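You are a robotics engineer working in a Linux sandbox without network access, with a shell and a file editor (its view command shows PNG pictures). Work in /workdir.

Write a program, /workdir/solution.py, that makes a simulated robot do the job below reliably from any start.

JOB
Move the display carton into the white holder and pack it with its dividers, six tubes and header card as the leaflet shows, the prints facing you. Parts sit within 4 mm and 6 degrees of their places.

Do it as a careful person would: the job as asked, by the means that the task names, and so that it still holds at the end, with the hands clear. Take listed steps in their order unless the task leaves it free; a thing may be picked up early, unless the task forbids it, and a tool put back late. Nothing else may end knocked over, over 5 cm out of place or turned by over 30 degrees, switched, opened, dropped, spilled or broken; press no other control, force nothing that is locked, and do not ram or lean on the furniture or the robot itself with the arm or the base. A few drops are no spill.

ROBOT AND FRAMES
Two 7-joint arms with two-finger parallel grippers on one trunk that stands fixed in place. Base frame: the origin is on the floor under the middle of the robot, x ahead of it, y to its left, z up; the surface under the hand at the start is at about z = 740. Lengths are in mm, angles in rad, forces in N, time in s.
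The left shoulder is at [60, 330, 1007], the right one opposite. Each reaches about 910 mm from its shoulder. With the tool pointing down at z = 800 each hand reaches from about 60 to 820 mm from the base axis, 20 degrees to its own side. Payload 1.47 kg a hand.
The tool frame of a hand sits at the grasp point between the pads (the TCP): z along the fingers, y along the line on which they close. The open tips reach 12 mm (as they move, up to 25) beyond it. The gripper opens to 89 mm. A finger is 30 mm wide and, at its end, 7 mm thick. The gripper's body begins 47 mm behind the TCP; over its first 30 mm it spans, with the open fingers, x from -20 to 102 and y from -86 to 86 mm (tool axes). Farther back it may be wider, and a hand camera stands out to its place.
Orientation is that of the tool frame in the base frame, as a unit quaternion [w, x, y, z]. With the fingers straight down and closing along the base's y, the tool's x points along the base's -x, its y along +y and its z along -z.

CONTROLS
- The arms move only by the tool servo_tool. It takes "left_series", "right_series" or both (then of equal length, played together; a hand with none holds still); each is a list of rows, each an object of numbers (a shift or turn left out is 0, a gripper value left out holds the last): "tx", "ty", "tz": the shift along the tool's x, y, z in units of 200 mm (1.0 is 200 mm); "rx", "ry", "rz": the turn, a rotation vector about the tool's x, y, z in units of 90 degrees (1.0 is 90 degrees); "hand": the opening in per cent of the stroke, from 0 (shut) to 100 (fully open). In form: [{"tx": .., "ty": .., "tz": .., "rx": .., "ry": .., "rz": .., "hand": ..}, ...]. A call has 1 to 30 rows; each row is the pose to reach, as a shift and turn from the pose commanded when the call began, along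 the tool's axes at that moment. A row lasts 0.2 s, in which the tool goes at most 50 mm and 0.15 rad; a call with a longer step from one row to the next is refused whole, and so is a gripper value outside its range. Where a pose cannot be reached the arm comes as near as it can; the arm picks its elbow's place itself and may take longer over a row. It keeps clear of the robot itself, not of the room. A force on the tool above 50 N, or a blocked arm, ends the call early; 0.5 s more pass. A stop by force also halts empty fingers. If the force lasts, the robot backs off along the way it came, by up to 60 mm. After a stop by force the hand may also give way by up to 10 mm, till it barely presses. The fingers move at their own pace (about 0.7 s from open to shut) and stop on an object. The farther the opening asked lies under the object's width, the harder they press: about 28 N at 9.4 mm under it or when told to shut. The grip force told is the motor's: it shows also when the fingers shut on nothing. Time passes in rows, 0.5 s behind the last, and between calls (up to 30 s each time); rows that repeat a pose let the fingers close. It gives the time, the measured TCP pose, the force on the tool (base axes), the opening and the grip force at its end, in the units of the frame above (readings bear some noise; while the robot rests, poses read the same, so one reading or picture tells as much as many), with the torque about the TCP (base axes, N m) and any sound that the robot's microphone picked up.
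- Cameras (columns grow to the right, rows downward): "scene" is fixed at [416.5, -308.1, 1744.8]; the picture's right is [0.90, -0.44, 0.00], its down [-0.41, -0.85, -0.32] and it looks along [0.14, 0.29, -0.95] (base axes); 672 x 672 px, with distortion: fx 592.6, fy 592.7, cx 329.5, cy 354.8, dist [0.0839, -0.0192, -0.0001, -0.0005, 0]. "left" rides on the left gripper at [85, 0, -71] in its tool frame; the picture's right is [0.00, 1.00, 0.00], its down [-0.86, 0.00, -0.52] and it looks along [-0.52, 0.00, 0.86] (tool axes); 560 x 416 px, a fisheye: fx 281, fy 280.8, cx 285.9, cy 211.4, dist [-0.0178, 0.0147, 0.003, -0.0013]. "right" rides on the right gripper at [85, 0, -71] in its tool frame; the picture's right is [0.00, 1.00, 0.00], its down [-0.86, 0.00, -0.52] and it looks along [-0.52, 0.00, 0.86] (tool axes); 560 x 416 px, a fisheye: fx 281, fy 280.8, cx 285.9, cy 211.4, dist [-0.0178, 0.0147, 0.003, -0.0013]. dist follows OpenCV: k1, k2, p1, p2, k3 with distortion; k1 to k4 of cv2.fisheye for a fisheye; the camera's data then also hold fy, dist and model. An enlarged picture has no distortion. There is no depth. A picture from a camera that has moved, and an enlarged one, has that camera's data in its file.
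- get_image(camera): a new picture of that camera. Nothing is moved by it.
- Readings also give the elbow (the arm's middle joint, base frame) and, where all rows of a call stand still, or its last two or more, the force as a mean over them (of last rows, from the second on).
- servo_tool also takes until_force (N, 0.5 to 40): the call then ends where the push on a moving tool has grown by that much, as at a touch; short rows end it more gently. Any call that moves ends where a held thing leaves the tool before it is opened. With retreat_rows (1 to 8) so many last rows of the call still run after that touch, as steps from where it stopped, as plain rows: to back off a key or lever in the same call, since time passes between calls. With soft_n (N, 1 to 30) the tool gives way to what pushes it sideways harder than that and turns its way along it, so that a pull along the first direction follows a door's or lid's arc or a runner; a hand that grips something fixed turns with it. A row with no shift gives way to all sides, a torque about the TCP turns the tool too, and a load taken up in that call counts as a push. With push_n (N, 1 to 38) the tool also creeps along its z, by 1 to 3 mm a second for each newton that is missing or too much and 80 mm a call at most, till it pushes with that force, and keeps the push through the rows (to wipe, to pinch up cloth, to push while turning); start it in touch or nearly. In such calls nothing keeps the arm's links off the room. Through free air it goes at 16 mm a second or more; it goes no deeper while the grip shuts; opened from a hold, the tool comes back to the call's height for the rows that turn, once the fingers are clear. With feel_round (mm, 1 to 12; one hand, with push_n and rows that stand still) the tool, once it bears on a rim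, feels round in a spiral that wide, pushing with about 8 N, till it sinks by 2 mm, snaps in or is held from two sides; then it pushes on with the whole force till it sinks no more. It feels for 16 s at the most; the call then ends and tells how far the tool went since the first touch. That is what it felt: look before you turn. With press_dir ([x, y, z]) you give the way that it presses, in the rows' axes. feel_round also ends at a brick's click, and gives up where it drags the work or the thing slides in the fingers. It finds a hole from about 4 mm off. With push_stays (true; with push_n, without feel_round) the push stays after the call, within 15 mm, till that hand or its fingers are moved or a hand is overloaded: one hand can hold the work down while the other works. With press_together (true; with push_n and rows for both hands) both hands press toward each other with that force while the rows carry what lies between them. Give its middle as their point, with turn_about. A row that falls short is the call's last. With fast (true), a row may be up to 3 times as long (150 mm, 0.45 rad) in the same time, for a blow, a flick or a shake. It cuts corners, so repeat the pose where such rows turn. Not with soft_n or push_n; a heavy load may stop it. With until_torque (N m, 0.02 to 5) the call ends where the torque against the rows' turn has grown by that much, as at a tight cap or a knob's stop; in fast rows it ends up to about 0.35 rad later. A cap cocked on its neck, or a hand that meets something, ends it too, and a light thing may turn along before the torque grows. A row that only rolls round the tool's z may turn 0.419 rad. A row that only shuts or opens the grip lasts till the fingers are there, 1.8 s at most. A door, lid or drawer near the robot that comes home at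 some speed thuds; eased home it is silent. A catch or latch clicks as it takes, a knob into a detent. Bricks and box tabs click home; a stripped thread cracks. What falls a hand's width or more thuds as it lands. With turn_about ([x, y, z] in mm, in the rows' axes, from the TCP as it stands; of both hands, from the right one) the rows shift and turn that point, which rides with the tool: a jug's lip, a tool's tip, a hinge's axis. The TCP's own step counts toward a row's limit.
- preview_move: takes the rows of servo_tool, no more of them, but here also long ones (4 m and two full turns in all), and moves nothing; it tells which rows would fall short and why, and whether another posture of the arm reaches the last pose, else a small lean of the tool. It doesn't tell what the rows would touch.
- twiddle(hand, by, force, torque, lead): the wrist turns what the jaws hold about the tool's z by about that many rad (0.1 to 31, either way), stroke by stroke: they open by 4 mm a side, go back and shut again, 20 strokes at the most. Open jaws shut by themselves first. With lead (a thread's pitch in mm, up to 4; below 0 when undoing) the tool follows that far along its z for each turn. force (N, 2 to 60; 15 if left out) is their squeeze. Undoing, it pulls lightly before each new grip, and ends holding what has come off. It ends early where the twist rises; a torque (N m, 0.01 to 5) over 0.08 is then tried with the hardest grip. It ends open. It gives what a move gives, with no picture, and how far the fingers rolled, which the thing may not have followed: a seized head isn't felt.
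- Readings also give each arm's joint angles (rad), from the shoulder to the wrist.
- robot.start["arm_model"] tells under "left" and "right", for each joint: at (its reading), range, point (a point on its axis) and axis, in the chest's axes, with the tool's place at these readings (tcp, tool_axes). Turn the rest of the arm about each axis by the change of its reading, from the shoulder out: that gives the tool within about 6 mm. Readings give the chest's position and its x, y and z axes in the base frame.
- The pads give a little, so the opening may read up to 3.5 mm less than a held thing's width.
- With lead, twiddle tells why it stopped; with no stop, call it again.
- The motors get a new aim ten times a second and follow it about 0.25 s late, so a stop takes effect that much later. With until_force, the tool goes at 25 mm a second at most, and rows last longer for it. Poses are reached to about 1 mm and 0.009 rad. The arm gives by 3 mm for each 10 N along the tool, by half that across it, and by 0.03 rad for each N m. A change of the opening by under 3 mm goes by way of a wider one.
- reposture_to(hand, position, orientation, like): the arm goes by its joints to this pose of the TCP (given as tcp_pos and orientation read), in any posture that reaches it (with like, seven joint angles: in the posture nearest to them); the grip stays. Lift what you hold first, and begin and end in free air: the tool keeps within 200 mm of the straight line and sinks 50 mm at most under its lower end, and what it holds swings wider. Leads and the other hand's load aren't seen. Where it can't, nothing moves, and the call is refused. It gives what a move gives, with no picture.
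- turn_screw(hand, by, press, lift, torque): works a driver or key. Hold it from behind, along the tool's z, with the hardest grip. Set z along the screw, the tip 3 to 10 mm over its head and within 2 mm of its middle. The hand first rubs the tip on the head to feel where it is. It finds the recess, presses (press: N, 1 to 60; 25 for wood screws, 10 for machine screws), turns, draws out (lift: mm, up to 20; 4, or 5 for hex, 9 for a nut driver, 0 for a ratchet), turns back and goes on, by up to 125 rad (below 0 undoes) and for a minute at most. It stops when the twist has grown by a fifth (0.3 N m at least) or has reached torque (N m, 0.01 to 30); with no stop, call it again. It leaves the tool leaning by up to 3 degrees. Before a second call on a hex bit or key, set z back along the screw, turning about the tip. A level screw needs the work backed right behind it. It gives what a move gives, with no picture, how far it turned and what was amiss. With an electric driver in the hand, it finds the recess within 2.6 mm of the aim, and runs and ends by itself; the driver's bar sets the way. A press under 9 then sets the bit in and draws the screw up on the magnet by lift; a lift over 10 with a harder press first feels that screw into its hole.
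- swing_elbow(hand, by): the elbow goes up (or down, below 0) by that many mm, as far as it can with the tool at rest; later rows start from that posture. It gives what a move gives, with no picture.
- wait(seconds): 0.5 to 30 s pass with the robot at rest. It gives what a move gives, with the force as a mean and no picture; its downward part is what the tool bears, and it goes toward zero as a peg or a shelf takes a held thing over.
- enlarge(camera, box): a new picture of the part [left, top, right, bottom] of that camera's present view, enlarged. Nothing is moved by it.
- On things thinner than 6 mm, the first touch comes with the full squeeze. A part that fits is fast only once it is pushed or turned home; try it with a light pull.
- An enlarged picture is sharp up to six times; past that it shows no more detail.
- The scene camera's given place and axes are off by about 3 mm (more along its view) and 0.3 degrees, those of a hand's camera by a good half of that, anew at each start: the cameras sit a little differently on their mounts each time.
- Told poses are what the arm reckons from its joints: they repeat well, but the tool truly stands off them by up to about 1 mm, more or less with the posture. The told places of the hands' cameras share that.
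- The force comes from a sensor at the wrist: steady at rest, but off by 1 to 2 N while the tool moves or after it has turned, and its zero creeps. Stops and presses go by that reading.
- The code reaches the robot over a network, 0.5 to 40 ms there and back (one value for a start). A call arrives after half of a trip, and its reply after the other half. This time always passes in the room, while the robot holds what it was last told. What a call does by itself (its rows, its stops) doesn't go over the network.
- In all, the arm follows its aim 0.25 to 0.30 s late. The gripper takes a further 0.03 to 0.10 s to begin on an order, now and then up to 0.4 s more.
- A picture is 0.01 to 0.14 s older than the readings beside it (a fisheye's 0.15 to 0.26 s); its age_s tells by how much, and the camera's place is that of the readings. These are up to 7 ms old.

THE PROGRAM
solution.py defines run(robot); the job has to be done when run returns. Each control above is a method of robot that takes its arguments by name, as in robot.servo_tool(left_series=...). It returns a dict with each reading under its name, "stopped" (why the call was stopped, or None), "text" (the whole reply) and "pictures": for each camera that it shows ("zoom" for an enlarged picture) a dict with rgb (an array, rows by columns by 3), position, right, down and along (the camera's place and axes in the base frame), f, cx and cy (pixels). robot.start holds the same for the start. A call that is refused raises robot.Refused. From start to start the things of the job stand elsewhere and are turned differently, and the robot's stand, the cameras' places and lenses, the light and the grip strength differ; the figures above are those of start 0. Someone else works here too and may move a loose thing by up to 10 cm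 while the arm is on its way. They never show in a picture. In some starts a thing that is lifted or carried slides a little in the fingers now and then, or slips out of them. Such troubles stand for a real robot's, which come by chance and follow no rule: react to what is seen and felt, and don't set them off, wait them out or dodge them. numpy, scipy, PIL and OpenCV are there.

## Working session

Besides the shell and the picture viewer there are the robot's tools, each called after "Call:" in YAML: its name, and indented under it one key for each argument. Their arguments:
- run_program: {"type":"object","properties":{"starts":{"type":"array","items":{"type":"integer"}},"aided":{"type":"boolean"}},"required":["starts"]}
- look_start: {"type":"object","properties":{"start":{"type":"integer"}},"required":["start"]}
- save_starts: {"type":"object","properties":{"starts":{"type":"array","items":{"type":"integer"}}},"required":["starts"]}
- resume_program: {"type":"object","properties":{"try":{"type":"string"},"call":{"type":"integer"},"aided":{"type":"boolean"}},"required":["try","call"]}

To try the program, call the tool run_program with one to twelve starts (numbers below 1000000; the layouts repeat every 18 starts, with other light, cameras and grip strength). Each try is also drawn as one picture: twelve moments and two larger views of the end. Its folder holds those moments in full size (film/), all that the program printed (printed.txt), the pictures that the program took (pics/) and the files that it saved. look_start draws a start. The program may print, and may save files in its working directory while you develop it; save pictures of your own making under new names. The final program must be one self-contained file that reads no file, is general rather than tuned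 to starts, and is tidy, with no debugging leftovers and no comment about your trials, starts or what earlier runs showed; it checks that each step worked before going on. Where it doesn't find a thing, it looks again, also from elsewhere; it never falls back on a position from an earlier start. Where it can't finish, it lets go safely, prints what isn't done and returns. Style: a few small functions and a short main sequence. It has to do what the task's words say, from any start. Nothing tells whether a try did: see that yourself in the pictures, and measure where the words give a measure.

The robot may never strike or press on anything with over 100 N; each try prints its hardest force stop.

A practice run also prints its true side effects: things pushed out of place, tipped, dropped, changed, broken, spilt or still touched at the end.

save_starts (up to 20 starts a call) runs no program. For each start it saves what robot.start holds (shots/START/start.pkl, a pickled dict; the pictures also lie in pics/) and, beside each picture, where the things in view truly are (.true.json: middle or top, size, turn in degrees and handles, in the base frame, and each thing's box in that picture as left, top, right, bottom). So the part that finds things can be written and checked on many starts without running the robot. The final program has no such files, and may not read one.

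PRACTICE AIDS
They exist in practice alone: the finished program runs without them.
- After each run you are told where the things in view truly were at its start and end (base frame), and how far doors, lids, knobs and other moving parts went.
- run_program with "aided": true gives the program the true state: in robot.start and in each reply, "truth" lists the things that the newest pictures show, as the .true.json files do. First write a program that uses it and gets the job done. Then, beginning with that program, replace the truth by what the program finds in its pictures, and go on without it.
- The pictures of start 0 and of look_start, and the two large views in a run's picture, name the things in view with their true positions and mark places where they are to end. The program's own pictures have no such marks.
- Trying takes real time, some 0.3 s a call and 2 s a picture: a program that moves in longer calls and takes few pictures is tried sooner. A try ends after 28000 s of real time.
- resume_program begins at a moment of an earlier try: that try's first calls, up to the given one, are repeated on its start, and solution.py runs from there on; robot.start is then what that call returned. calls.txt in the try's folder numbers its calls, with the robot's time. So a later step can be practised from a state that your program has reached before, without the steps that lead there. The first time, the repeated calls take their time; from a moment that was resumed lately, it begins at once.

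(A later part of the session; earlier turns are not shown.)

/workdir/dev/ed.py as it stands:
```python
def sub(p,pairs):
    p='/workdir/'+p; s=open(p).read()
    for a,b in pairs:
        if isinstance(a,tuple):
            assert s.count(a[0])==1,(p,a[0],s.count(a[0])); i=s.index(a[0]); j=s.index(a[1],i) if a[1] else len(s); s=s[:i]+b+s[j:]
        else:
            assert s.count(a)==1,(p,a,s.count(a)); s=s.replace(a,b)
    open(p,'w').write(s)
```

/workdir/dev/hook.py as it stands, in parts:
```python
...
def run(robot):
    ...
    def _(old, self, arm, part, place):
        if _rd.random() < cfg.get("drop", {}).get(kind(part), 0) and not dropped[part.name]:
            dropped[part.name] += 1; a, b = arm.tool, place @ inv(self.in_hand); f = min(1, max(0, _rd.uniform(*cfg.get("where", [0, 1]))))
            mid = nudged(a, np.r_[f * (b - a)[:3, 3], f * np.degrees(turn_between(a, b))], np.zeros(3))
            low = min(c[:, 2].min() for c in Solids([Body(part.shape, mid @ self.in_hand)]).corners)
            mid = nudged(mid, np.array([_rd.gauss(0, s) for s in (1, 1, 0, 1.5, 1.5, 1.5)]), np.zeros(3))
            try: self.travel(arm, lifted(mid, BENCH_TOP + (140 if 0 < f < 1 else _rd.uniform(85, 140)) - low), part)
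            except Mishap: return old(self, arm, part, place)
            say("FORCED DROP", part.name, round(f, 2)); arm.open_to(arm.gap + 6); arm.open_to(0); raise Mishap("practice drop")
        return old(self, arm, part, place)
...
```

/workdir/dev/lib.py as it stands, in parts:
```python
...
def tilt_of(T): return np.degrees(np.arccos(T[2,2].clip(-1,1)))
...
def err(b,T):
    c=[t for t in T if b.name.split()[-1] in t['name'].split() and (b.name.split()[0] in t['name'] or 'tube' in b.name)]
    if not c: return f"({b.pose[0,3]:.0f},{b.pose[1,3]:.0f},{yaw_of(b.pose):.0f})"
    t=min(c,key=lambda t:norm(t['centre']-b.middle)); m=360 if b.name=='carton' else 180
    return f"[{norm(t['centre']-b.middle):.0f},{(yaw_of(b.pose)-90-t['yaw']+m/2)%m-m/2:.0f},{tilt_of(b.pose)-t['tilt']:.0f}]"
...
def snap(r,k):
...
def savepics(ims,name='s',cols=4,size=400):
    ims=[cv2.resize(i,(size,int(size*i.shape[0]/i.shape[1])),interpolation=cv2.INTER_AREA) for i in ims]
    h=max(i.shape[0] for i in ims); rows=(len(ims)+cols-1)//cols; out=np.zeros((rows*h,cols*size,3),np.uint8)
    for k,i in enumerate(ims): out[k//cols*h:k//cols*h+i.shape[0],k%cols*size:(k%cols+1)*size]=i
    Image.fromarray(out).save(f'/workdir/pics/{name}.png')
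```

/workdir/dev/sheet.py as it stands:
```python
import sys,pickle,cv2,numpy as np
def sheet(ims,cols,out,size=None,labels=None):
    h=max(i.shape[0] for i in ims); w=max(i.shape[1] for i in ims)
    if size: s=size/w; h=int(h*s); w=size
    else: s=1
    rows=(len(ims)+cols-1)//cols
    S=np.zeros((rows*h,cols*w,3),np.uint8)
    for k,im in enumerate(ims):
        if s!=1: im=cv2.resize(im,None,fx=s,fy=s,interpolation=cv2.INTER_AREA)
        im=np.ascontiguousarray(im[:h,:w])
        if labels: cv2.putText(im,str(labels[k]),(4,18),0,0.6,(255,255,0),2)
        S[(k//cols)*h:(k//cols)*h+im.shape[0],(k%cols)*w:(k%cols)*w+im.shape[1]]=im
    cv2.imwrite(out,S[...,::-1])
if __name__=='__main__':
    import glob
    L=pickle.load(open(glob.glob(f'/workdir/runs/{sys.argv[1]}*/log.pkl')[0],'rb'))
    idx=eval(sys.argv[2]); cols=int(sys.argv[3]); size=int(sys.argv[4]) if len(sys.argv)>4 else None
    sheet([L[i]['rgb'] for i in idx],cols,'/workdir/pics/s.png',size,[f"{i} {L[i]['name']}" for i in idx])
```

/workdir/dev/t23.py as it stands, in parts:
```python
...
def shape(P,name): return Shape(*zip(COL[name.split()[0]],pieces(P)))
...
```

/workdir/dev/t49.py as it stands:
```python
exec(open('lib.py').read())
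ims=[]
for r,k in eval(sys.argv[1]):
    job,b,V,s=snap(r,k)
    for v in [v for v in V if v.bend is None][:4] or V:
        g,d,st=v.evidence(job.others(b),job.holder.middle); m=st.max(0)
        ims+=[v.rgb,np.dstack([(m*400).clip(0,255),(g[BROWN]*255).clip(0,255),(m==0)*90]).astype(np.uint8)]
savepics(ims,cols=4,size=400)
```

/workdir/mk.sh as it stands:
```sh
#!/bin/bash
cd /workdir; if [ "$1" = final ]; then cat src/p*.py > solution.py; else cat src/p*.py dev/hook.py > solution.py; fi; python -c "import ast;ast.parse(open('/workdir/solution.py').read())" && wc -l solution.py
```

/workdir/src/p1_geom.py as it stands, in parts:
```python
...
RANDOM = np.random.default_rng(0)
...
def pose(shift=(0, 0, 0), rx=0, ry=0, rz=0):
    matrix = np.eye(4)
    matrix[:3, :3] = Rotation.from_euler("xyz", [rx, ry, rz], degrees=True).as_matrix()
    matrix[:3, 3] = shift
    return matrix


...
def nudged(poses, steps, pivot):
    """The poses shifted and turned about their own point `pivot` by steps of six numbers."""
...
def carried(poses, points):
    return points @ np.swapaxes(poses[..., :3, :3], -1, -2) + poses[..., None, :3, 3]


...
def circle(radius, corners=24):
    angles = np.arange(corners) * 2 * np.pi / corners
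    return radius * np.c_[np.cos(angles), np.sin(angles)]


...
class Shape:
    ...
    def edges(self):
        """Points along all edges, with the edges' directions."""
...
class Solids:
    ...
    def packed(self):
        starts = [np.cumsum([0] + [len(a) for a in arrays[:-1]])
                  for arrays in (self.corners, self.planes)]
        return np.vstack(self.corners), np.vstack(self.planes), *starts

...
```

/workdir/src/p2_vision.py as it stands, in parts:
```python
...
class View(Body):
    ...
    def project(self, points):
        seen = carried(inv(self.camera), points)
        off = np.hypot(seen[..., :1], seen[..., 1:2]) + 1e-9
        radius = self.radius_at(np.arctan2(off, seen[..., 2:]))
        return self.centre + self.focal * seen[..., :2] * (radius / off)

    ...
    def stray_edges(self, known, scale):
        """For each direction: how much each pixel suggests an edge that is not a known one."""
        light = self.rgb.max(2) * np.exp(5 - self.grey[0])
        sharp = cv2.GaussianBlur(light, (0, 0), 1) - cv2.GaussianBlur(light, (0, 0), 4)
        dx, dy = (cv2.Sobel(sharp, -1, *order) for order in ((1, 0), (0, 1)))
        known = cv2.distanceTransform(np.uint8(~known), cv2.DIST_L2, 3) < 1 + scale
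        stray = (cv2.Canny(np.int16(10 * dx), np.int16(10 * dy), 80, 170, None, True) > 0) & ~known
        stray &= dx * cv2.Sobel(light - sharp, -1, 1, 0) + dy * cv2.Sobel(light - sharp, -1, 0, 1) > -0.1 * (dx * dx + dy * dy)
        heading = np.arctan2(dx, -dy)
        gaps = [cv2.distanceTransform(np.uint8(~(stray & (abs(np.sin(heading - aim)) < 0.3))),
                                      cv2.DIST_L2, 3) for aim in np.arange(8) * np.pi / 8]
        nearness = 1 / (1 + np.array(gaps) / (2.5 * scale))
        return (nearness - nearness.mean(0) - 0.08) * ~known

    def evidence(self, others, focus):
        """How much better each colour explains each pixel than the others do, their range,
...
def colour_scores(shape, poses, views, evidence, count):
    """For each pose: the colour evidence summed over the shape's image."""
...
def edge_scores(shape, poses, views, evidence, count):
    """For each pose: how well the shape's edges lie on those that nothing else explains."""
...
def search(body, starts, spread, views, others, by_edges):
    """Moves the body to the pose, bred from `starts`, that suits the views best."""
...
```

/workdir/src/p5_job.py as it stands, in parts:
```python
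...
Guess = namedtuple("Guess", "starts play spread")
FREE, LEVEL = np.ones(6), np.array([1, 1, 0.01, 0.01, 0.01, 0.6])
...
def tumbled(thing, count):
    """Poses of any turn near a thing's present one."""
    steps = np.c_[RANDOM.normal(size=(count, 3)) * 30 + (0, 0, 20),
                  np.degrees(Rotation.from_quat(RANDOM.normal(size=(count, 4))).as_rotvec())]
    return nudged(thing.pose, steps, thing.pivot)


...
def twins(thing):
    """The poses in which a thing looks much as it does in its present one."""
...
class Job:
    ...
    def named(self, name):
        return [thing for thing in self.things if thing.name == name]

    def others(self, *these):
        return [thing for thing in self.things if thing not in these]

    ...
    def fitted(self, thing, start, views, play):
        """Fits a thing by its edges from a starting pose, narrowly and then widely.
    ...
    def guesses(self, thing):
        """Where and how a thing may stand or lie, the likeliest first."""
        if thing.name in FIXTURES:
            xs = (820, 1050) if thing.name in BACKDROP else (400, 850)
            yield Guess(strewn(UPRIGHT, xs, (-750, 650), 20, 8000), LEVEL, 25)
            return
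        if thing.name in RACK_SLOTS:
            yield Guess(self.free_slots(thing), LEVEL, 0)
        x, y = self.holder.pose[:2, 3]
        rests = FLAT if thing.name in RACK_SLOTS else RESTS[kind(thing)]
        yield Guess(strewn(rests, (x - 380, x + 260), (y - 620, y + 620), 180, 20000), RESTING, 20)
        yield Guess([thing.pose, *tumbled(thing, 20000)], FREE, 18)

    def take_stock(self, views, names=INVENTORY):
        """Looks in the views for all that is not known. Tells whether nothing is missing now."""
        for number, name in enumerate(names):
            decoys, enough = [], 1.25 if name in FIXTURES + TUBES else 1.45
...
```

View /workdir/pics/s.png

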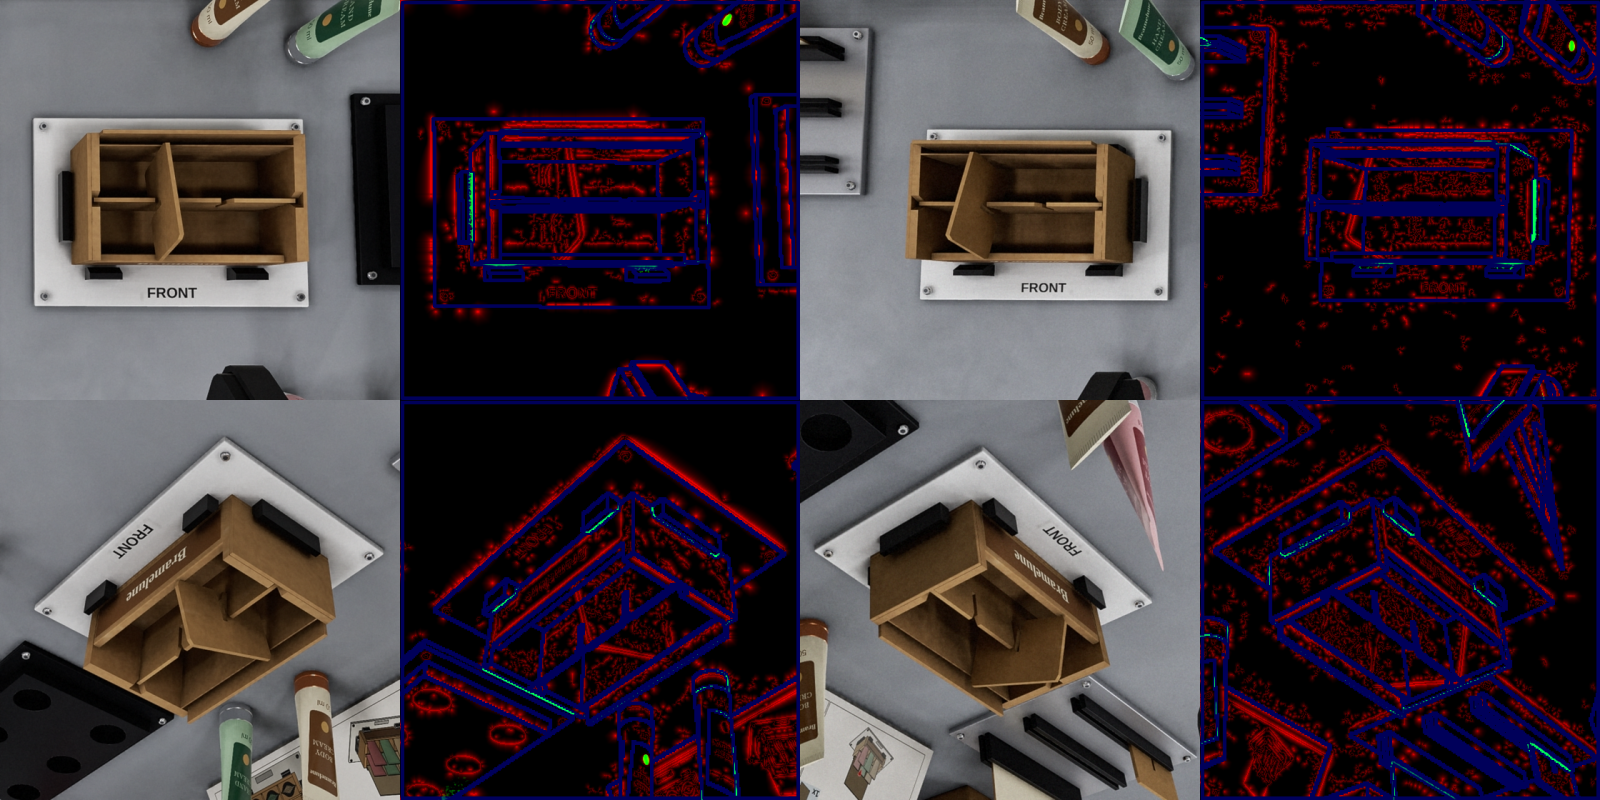

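```bash
cd /workdir/dev; python - <<'E'
from ed import sub
sub('src/p2_vision.py',[
(('        light = self.rgb.max(2) * np.exp','        gaps = [cv2.dist'),'''        light = cv2.GaussianBlur(self.rgb.max(2) * np.exp(7.3 - self.grey[0]), (0, 0), 1.1)
        dx, dy = (np.int16(cv2.Sobel(light, -1, *order)) for order in ((1, 0), (0, 1)))
        known = cv2.distanceTransform(np.uint8(~known), cv2.DIST_L2, 3) < 1 + scale
        stray = (cv2.Canny(dx, dy, 130, 260, None, True) > 0) & ~known
        heading = np.arctan2(dx, -dy)
'''),
])
E
export OMP_NUM_THREADS=1 OPENBLAS_NUM_THREADS=1; python t49.py "[('014_start99',48)]"; cat > t50.py <<'E'
exec(open('lib.py').read())
job,b,V,s=snap('014_start99',48); job.packed={0:job.named('carton')[0]}
Z=[v for v in V if v.bend is None]; O=job.others(b); c=job.named('carton')[0]
print([ (t['centre'],t['yaw'],t['tilt']) for t in s['truth'] if 'short' in t['name']])
for VV in (Z,V):
  ev=[v.evidence(O,c.middle) for v in VV]
  for rep in range(4):
    t0=time.time(); b.pose=pose(c.middle-b.pivot)
    search(b,tumbled(b,30000),12*FREE,VV,O,True); e=edge_scores(b.shape,b.pose[None],VV,ev,600)/len(VV); cs=colour_scores(b.shape,b.pose[None],VV,ev,600)/len(VV)
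    q=max([job.fitted(b,p,VV,FREE) for p in [b.pose]+twins(b)],key=by_cost); b.pose=q[1]
    print(len(VV),e,cs,round(q[0],2),edge_scores(b.shape,b.pose[None],VV,ev,600)/len(VV),err(b,s['truth']),round(time.time()-t0))
E
python t50.py
```

```text
[([648.0, 316.0, 770.0], -90.0, 0), ([604.0, 26.0, 799.0], 0.0, 18)]
4 [0.22] [-0.02] 0.64 [0.22] [73,-88,-1] 6
4 [0.22] [-0.01] 0.6 [0.11] [81,88,145] 6
4 [0.22] [-0.02] 0.5 [0.11] [85,90,-2] 4
4 [0.22] [-0.02] 0.69 [0.22] [78,-87,1] 6
8 [0.12] [0.] 1.36 [0.1] [64,-74,88] 10
8 [0.1] [0.] 1.51 [0.09] [75,-84,33] 10
8 [0.12] [0.] 1.3 [0.11] [64,-68,84] 10
8 [0.12] [0.] 1.36 [0.11] [69,-85,28] 11
```

View /workdir/pics/s.png

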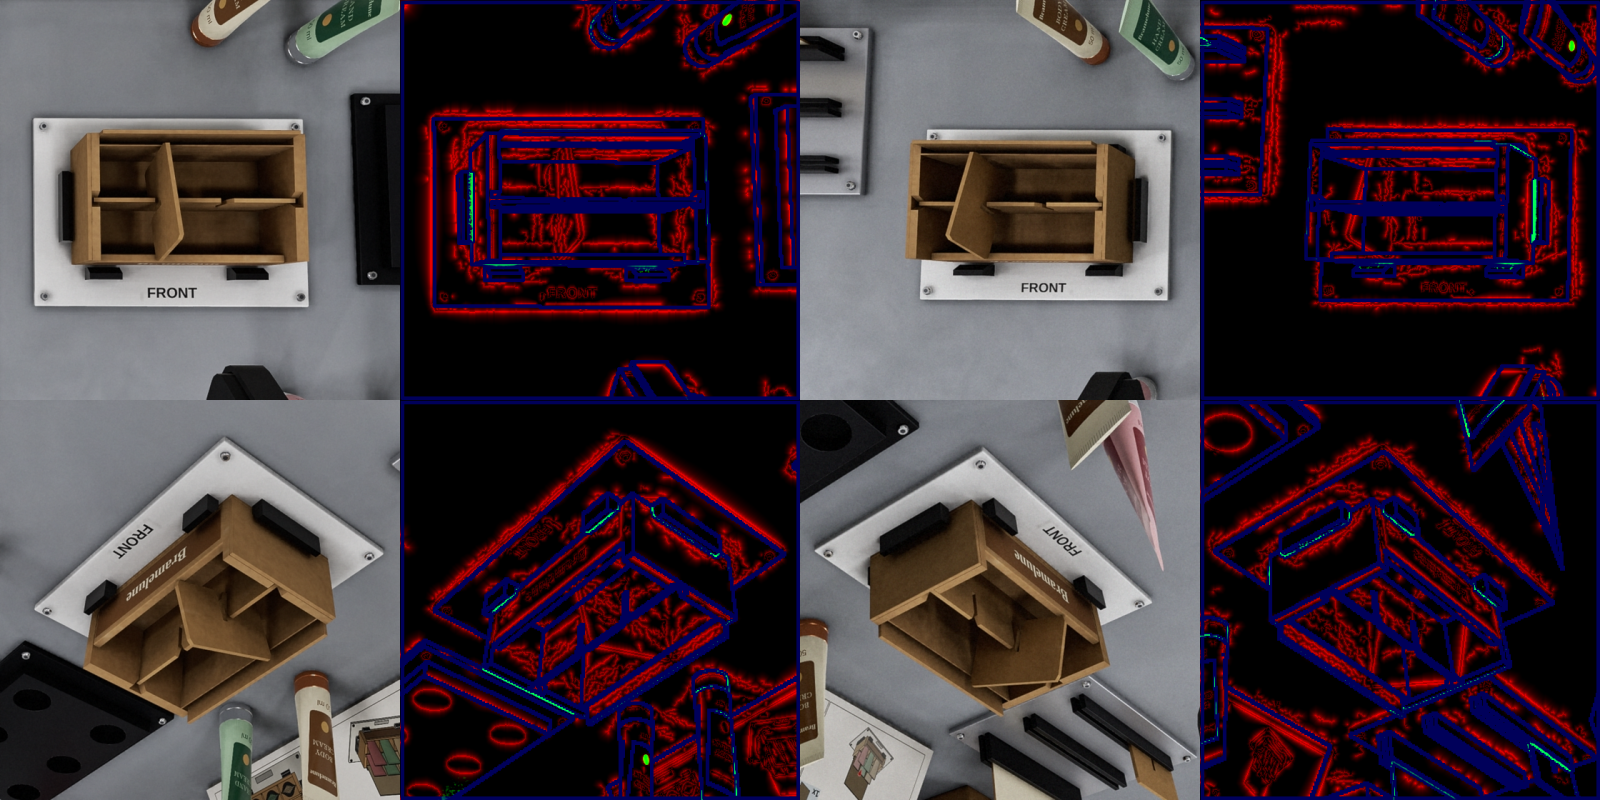

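```bash
cd /workdir/dev; python - <<'E'
from ed import sub
sub('src/p2_vision.py',[
(('        light = cv2.GaussianBlur(self.rgb.max(2)','        gaps = [cv2.dist'),'''        light = self.rgb.max(2) * np.exp(7.3 - self.grey[0])
        fine, coarse = (np.array([cv2.Sobel(cv2.GaussianBlur(light, (0, 0), blur), -1, *order)
                                  for order in ((1, 0), (0, 1))]) for blur in (1.1, 3.5))
        known = cv2.distanceTransform(np.uint8(~known), cv2.DIST_L2, 3) < 1 + 1.3 * scale
        stray = (cv2.Canny(*np.int16(fine), 130, 260, None, True) > 0) & ~known
        stray &= norm(fine, axis=0) > 1.2 * norm(coarse, axis=0) + 90
        heading = np.arctan2(fine[0], -fine[1])
'''),
])
sub('src/p5_job.py',[('''        yield Guess([thing.pose, *tumbled(thing, 20000)], FREE, 18)
''','''        yield Guess([thing.pose, *tumbled(thing, 20000)], FREE, 18)
        if self.packed:
            thing.pose = pose(self.packed[0].middle - thing.pivot)
            yield Guess(tumbled(thing, 30000), FREE, 12)
''')])
E
export OMP_NUM_THREADS=1 OPENBLAS_NUM_THREADS=1; python t50.py; cd ..; echo '{"drop":{"short":0.75,"long":0.4},"where":[0.8,1.08],"skip":[4,5,6,7,8,9,10],"attempts":2}' > dev/cfg.json; sed -i 's/and not dropped\[part.name\]:/and dropped[part.name] < cfg.get("times", 1):/' dev/hook.py; sed -i 's/"attempts":2/"attempts":3,"times":2/' dev/cfg.json; ./mk.sh
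```

```text
[([648.0, 316.0, 770.0], -90.0, 0), ([604.0, 26.0, 799.0], 0.0, 18)]
4 [0.21] [-0.01] 0.58 [0.11] [77,90,-2] 5
4 [0.2] [-0.01] 0.62 [0.09] [81,89,-2] 6
4 [0.18] [-0.02] 0.69 [0.07] [88,-34,82] 6
4 [0.2] [-0.02] 0.94 [0.] [66,86,143] 6
8 [0.12] [0.] 1.47 [0.11] [59,-20,74] 10
8 [0.11] [0.] 1.43 [0.11] [72,-86,23] 10
8 [0.12] [0.] 1.39 [0.11] [61,-42,77] 11
8 [0.11] [0.] 1.36 [0.11] [70,-83,34] 11
1659 solution.py
```

```bash
cd /workdir/dev; export OMP_NUM_THREADS=1 OPENBLAS_NUM_THREADS=1; cat > t51.py <<'E'
exec(open('lib.py').read())
job,b,V,s=snap('014_start99',48); job.packed={0:job.named('carton')[0]}
Z=[v for v in V if v.bend is None]; O=job.others(b); c=job.named('carton')[0]; ims=[]
ev=[v.evidence(O,c.middle) for v in Z]
def draw(v,e):
    m=e[2].max(0); im=np.dstack([(m*400).clip(0,255),m*0,(m==0)*90]).astype(np.uint8).copy()
    for u in v.project(carried(b.pose,b.shape.edges[0]))[::2]: cv2.circle(im,tuple(np.round(u).astype(int)),0,(0,255,0),-1)
    return im[90:470,90:470]
b.pose=pose(c.middle-b.pivot); search(b,tumbled(b,30000),12*FREE,Z,O,True); print(b.middle,edge_scores(b.shape,b.pose[None],Z,ev,600)/4)
ims+=[draw(v,e) for v,e in zip(Z,ev)]
b.pose=pose(np.array([604,26,799])-b.pivot,rz=90); search(b,nudged(b.pose,RANDOM.normal(size=(5000,6))*(1,1,1,12,12,5),b.pivot),2*FREE,Z,O,True); print(b.middle,tilt_of(b.pose),edge_scores(b.shape,b.pose[None],Z,ev,600)/4,job.fitted(b,b.pose,Z,FREE)[0],job.fitted(b,b.pose,V,FREE)[0])
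ims+=[draw(v,e) for v,e in zip(Z,ev)]
savepics(ims,cols=4,size=380)
E
python t51.py
```

```text
[670.2   12.73 773.03] [0.21]
[603.72  26.45 799.1 ] 17.826937221780753 [0.1] 1.8056947290589762 1.7003034144704907
```

View /workdir/pics/s.png

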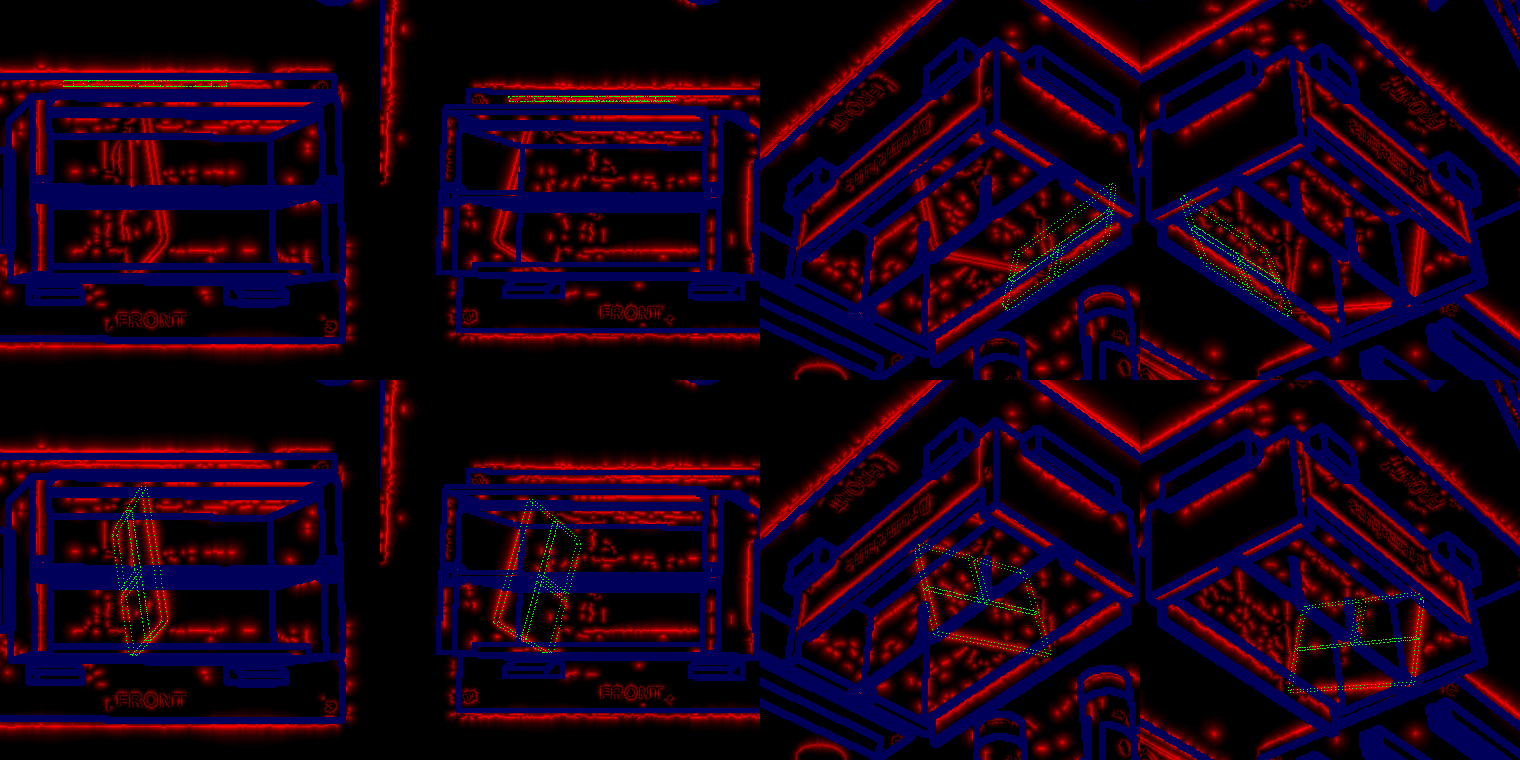

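```bash
cd /workdir; wc -l src/*; cat mk.sh; cat dev/cfg.json; cat src/p1_geom.py
```

```text
  284 src/p1_geom.py
  285 src/p2_vision.py
  232 src/p3_arm.py
  146 src/p4_plan.py
  595 src/p5_job.py
 1542 total
#!/bin/bash
cd /workdir; if [ "$1" = final ]; then cat src/p*.py > solution.py; else cat src/p*.py dev/hook.py > solution.py; fi; python -c "import ast;ast.parse(open('/workdir/solution.py').read())" && wc -l solution.py
{"drop":{"short":0.75,"long":0.4},"where":[0.8,1.08],"skip":[4,5,6,7,8,9,10],"attempts":3,"times":2}
"""Packs the counter display: carton into the holder, then dividers, tubes and header card.

Every thing is a union of coloured convex solids. The two hand cameras find the things by
colour and measure them by their edges; the same solids serve to plan clear grips and ways.
Lengths are in mm, angles in degrees, joint angles in rad.
"""
from collections import Counter, namedtuple
from contextlib import suppress
from functools import cached_property, lru_cache
from itertools import accumulate, product

import cv2
import numpy as np
from numpy.linalg import inv, norm
from scipy.spatial import ConvexHull
from scipy.spatial.transform import Rotation

BENCH_TOP = 740.0
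LENS = np.array([85.0, 0, -71])
ANY, GREY, WHITE, BLACK, BROWN, CREAM, PINK, RED, MINT, GREEN, PLAIN, PAPER = range(12)
RANDOM = np.random.default_rng(0)


# ---------------------------------------------------------------- geometry

def pose(shift=(0, 0, 0), rx=0, ry=0, rz=0):
    matrix = np.eye(4)
    matrix[:3, :3] = Rotation.from_euler("xyz", [rx, ry, rz], degrees=True).as_matrix()
    matrix[:3, 3] = shift
    return matrix


def frame(position, axes):
    matrix = pose(position)
    matrix[:3, :3] = np.transpose(axes)
    return matrix


def lifted(place, height):
    result = place.copy()
    result[2, 3] += height
    return result


def backed(tool, length):
    return tool @ pose((0, 0, -length))


def nudged(poses, steps, pivot):
    """The poses shifted and turned about their own point `pivot` by steps of six numbers."""
    turns = Rotation.from_rotvec(np.radians(steps[..., 3:])).as_matrix() @ poses[..., :3, :3]
    result = np.array(np.broadcast_to(poses, turns.shape[:-2] + (4, 4)))
    result[..., :3, 3] += steps[..., :3] + (poses[..., :3, :3] - turns) @ pivot
    result[..., :3, :3] = turns
    return result


def carried(poses, points):
    return points @ np.swapaxes(poses[..., :3, :3], -1, -2) + poses[..., None, :3, 3]


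def turn_between(start, end):
    """The rotation vector (rad, base axes) that turns one pose into another."""
    return cv2.Rodrigues(end[:3, :3] @ start[:3, :3].T)[0].ravel()


def distance(a, b, pivot=(0, 0, 0)):
    """How far (mm) and by how much of a turn two poses differ."""
    return norm((a - b)[:3] @ np.r_[pivot, 1]), np.degrees(norm(turn_between(a, b)))


def unit(vectors):
    return vectors / (norm(vectors, axis=-1, keepdims=True) + 1e-12)


def prism(outline, axis, low, high):
    return np.vstack([np.insert(np.array(outline, float), axis, end, 1) for end in (low, high)])


def circle(radius, corners=24):
    angles = np.arange(corners) * 2 * np.pi / corners
    return radius * np.c_[np.cos(angles), np.sin(angles)]


def box(xs, ys, zs):
    return np.array(list(product(xs, ys, zs)), float)


def both(points, axis=1):
    return [points, points * np.where(np.arange(3) == axis, -1, 1)]


class Shape:
    """Convex solids, given in groups of (colour, [corner points, ...])."""

    def __init__(self, *groups):
        self.colours = [colour for colour, solids in groups for _ in solids]
        self.hulls = [ConvexHull(points) for _, solids in groups for points in solids]
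        self.corners = [hull.points[hull.vertices] for hull in self.hulls]
        self.planes = [np.unique(hull.equations.round(6), axis=0) for hull in self.hulls]
        points = np.vstack(self.corners)
        self.middle = (points.min(0) + points.max(0)) / 2
        self.radius = norm(points - self.middle, axis=1).max()

    @cached_property
    def surface(self):
        """Evenly strewn points of the outer surface, with their normals and colours."""
        if len(self.colours) > 1 and len(set(self.colours)) == 1:
            return Shape((self.colours[0], [np.vstack(self.corners)])).surface
        triangles = np.vstack([hull.points[hull.simplices] for hull in self.hulls])
        normals = np.vstack([hull.equations[:, :3] for hull in self.hulls])
        colours = np.repeat(self.colours, [len(hull.simplices) for hull in self.hulls])
        areas = norm(np.cross(*np.diff(triangles, axis=1).swapaxes(0, 1)), axis=1)
        share, u, v = np.outer(1.220744085 ** -np.arange(1, 4), np.arange(8000) + 0.5) % 1
        pick = np.searchsorted(np.cumsum(areas), share * areas.sum())
        weights = np.c_[1 - np.sqrt(u), np.sqrt(u) * (1 - v), np.sqrt(u) * v]
        points = np.einsum("nk,nkc->nc", weights, triangles[pick])
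        outside = np.c_[points + 0.05 * normals[pick], np.ones(len(pick))]
        free = np.all([(outside @ planes.T).max(1) > 0 for planes in self.planes], 0)
        return points[free], normals[pick[free]], colours[pick[free]]

    @cached_property
    def edges(self):
        """Points along all edges, with the edges' directions."""
        points, directions = [], []
        for hull in (h for h, colour in zip(self.hulls, self.colours) if colour != ANY):
            for face, k in np.ndindex(hull.neighbors.shape):
                other = hull.neighbors[face, k]
                if other > face and not np.allclose(*hull.equations[[face, other]], atol=1e-4):
                    a, b = hull.points[np.delete(hull.simplices[face], k)]
                    count = int(norm(b - a) / min(2.5, self.radius / 40)) + 1
                    points.append(a + np.outer((np.arange(count) + 0.5) / count, b - a))
                    directions.append(np.tile(unit(b - a), (count, 1)))
        return np.vstack(points), np.vstack(directions)


class Body:
    def __init__(self, shape, place, name="robot"):
        self.shape, self.pose, self.name = shape, place, name
        self.pivot = shape.middle if shape else np.zeros(3)

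    @property
    def middle(self):
        return carried(self.pose, self.pivot)[0]


class Solids:
    """The convex solids of some bodies, in the base frame."""

    def __init__(self, bodies):
        self.bodies = bodies
        self.firsts = np.cumsum([0] + [len(body.shape.colours) for body in bodies[:-1]])
        self.colours = np.array([c for body in bodies for c in body.shape.colours] + [GREY])
        self.corners = [carried(b.pose, points) for b in bodies for points in b.shape.corners]
        self.planes = [planes @ back for b in bodies for back in [inv(b.pose)]
                       for planes in b.shape.planes]

    def cast(self, origin, rays):
        """Range, normal and number of the solid that each ray meets first (-1: none)."""
        depth, normal = np.full(len(rays), 1e5), np.zeros((len(rays), 3))
        solid = np.full(len(rays), -1)
        for number, (corners, planes) in enumerate(zip(self.corners, self.planes)):
            sight = unit(corners - origin)
            axis = unit(sight.mean(0))
            cone = (sight @ axis).min()
            near = np.nonzero(rays @ axis >= (cone if cone > 0 else -1))[0]
            slope = rays[near] @ planes[:, :3].T + 1e-12
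            ranges = -(planes[:, :3] @ origin + planes[:, 3]) / slope
            entries = np.where(slope < 0, ranges, -np.inf)
            entry, leave = entries.max(1), np.where(slope > 0, ranges, np.inf).min(1)
            hit = (entry > 0) & (entry < np.minimum(leave, depth[near]))
            depth[near[hit]], solid[near[hit]] = entry[hit], number
            normal[near[hit]] = planes[entries[hit].argmax(1), :3]
        return depth, normal, solid

    @cached_property
    def packed(self):
        starts = [np.cumsum([0] + [len(a) for a in arrays[:-1]])
                  for arrays in (self.corners, self.planes)]
        return np.vstack(self.corners), np.vstack(self.planes), *starts

    def gaps(self, other):
        """A lower bound of the distance from each of these bodies to the other's."""
        def beyond(a, b):
            heights = a.packed[0] @ b.packed[1][:, :3].T
            lowest = np.minimum.reduceat(heights, a.packed[2], 0) + b.packed[1][:, 3]
            return np.maximum.reduceat(lowest, b.packed[3], 1)
        gaps = np.maximum(beyond(self, other), beyond(other, self).T)
        return np.minimum.reduceat(gaps.min(1), self.firsts)


# ---------------------------------------------------------------- the things
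# Own frames: origin at the middle of the underside, x through the printed face, y along it.

def tube_shape(body, label, cap):
    def ring(z, thick, wide, pointed, angles, coat=0.0):
        return [(xs * (thick * np.cos(a) ** pointed + coat), ys * wide * np.sin(a), z)
                for a, xs, ys in product(angles, (1, -1), (1, -1))]
    profile = [(16.6, 15.3, 15.2, 1), (39.2, 12, 18.2, 1.33), (72, 7.1, 21.9, 1.5),
               (101.6, 2.7, 22.1, 1.5), (118, 1.2, 22.9, 1.5)]
    skin = [ring(*level, np.radians([0, 14, 28, 42, 55, 72, 89])) for level in profile]
    prints = [ring(*level, np.linspace(0, angle, 5), 0.3)
              for level, angle in zip(profile[1:], (0.855, 0.79, 0.88))]
    return Shape((cap, [prism(circle(15), 2, 0, 16.6)]),
                 *[(colour, [np.array(low + high) for low, high in zip(rings, rings[1:])])
                   for colour, rings in ((body, skin), (label, prints))])


def card(outline):
    return prism(outline, 0, -1.5, 1.5)


def holder_shape():
    def block(face):
        return [(face, 6), (face + 10, 6), (face + 10, 22.4), (face + 5, 22.4), (face, 14.9)]
    blocks = [b for half in both(prism(block(48.7), 1, 45, 71)) for b in both(half, 0)]
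    return Shape((WHITE, [box((-80, 76), (-112, 112), (5.9, 6))]),
                 (BLACK, blocks + both(prism(block(82.3), 0, -28, 28))))


def rack_shape():
    bars = [box((x + 1.8 * side, x + 6.7 * side), (-79.6, 79.6), (6, top))
            for x, top in ((-52, 19.2), (0, 19.2), (52, 31.4)) for side in (1, -1)]
    return Shape((GREY, [box((-77.5, 77.5), (-99.6, 99.6), (5.9, 6))]), (BLACK, bars))


def carton_shape():
    ends = [prism([(x, 0), (x, 56), (-2 + 6 * side, 56), (-2 + 2 * side, 49), (-2 + 2 * side, 0)],
                  1, 72, 78) for x, side in ((-47.3, -1), (47.3, 1))]
    ends.append(box((-47.3, 47.3), (78, 81), (0, 56)))
    walls = [box((-47.3, 47.3), (-81, 81), (0, 3)), box((-47.3, -41.5), (-72, 72), (0, 40)),
             box((44.3, 47.3), (-72, 72), (0, 66)),
             prism([(37.5, 0), (37.5, 56), (38.5, 56), (41.4, 51), (41.4, 0)], 1, -72, 72)]
    return Shape((BROWN, walls + [half for end in ends for half in both(end)]))


def header_shape():
    dots = [(colour, [prism(circle(14.1) + (y, 91.5), 0, -1.2, -1)])
            for colour, y in ((BROWN, 42.1), (GREEN, 0), (RED, -42.1))]
    return Shape((BROWN, [box((-0.8, 1), (-70, 70), (0, 170))]),
                 (CREAM, [box((-1, -0.8), (-70, 70), (0, 119))]), *dots)


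SHAPES = {
    "leaflet": Shape((PAPER, [prism([(-97, 0), (-94, 0), (72, 265), (69, 265)], 1, -210, 210)])),
    "parcel": Shape((BROWN, [box((-85, 85), (-160, 160), (0, 70))])),
    "holder": holder_shape(),
    "tray": Shape((BLACK, [box((-79, 79), (-114, 114), (0, 6)),
                           box((-65.5, 65.5), (-98, 98), (6, 20))])),
    "rack": rack_shape(),
    "carton": carton_shape(),
    "long divider": Shape((BROWN, [
        card([(-75, 0), (75, 0), (77, 4), (77, 23.5), (-77, 23.5), (-77, 4)]),
        card([(-22.5, 23.5), (22.5, 23.5), (22.5, 42), (19.5, 48), (-19.5, 48), (-22.5, 42)]),
        *both(card([(26.5, 23.5), (77, 23.5), (77, 48), (29.5, 48), (26.5, 42)]))])),
    "short divider": Shape((BROWN, [
        card([(-38.5, 24.5), (38.5, 24.5), (38.5, 48), (-38.5, 48)]),
        *both(card([(1.9, 0), (36.5, 0), (38.5, 4), (38.5, 24.5), (1.9, 24.5)]))])),
    "header card": header_shape(),
    "cream tube": tube_shape(CREAM, BROWN, BROWN),
    "green tube": tube_shape(MINT, GREEN, PLAIN),
    "pink tube": tube_shape(PINK, RED, PLAIN),
}
BENCH = Body(Shape((GREY, [box((200, 1200), (-900, 900), (-30, 0))])),
             pose((0, 0, BENCH_TOP)), "bench")


def fingertip(gap):
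    """How far the fingertips reach beyond the TCP."""
    return np.sqrt(55 ** 2 - (gap / 2 - 10) ** 2) - 31.5


@lru_cache(None)
def gripper_shape(gap):
    y, z = gap / 2, fingertip(gap)
    finger = [box((-14, 14), (y, y + 2), (z - 36.5, z - 0.5)),
              box((-15, 15), (y + 2, y + 7.6), (z - 38, z)),
              box((-12, 12), (y + 6, y + 11.9), (z - 44, z - 14.7))]
    links = prism([(y + 3, z - 44), (y + 14, z - 36), (y + 24, z - 42), (52 + 0.45 * gap, z - 66),
                   (52 + 0.4 * gap, z - 84), (15, -50)], 0, -12, 12)
    palm = np.vstack([box((-26, 26), (-53, 53), [-47]), box((-39, 39), (-53, 53), [-190])])
    return Shape((BLACK, [half for part in finger for half in both(part)]),
                 (ANY, [*both(links), palm, box((-58, -26), (-18, 18), (-122, -85)),
                        box((26, 110), (-14, 14), (-112, -75))]))
```

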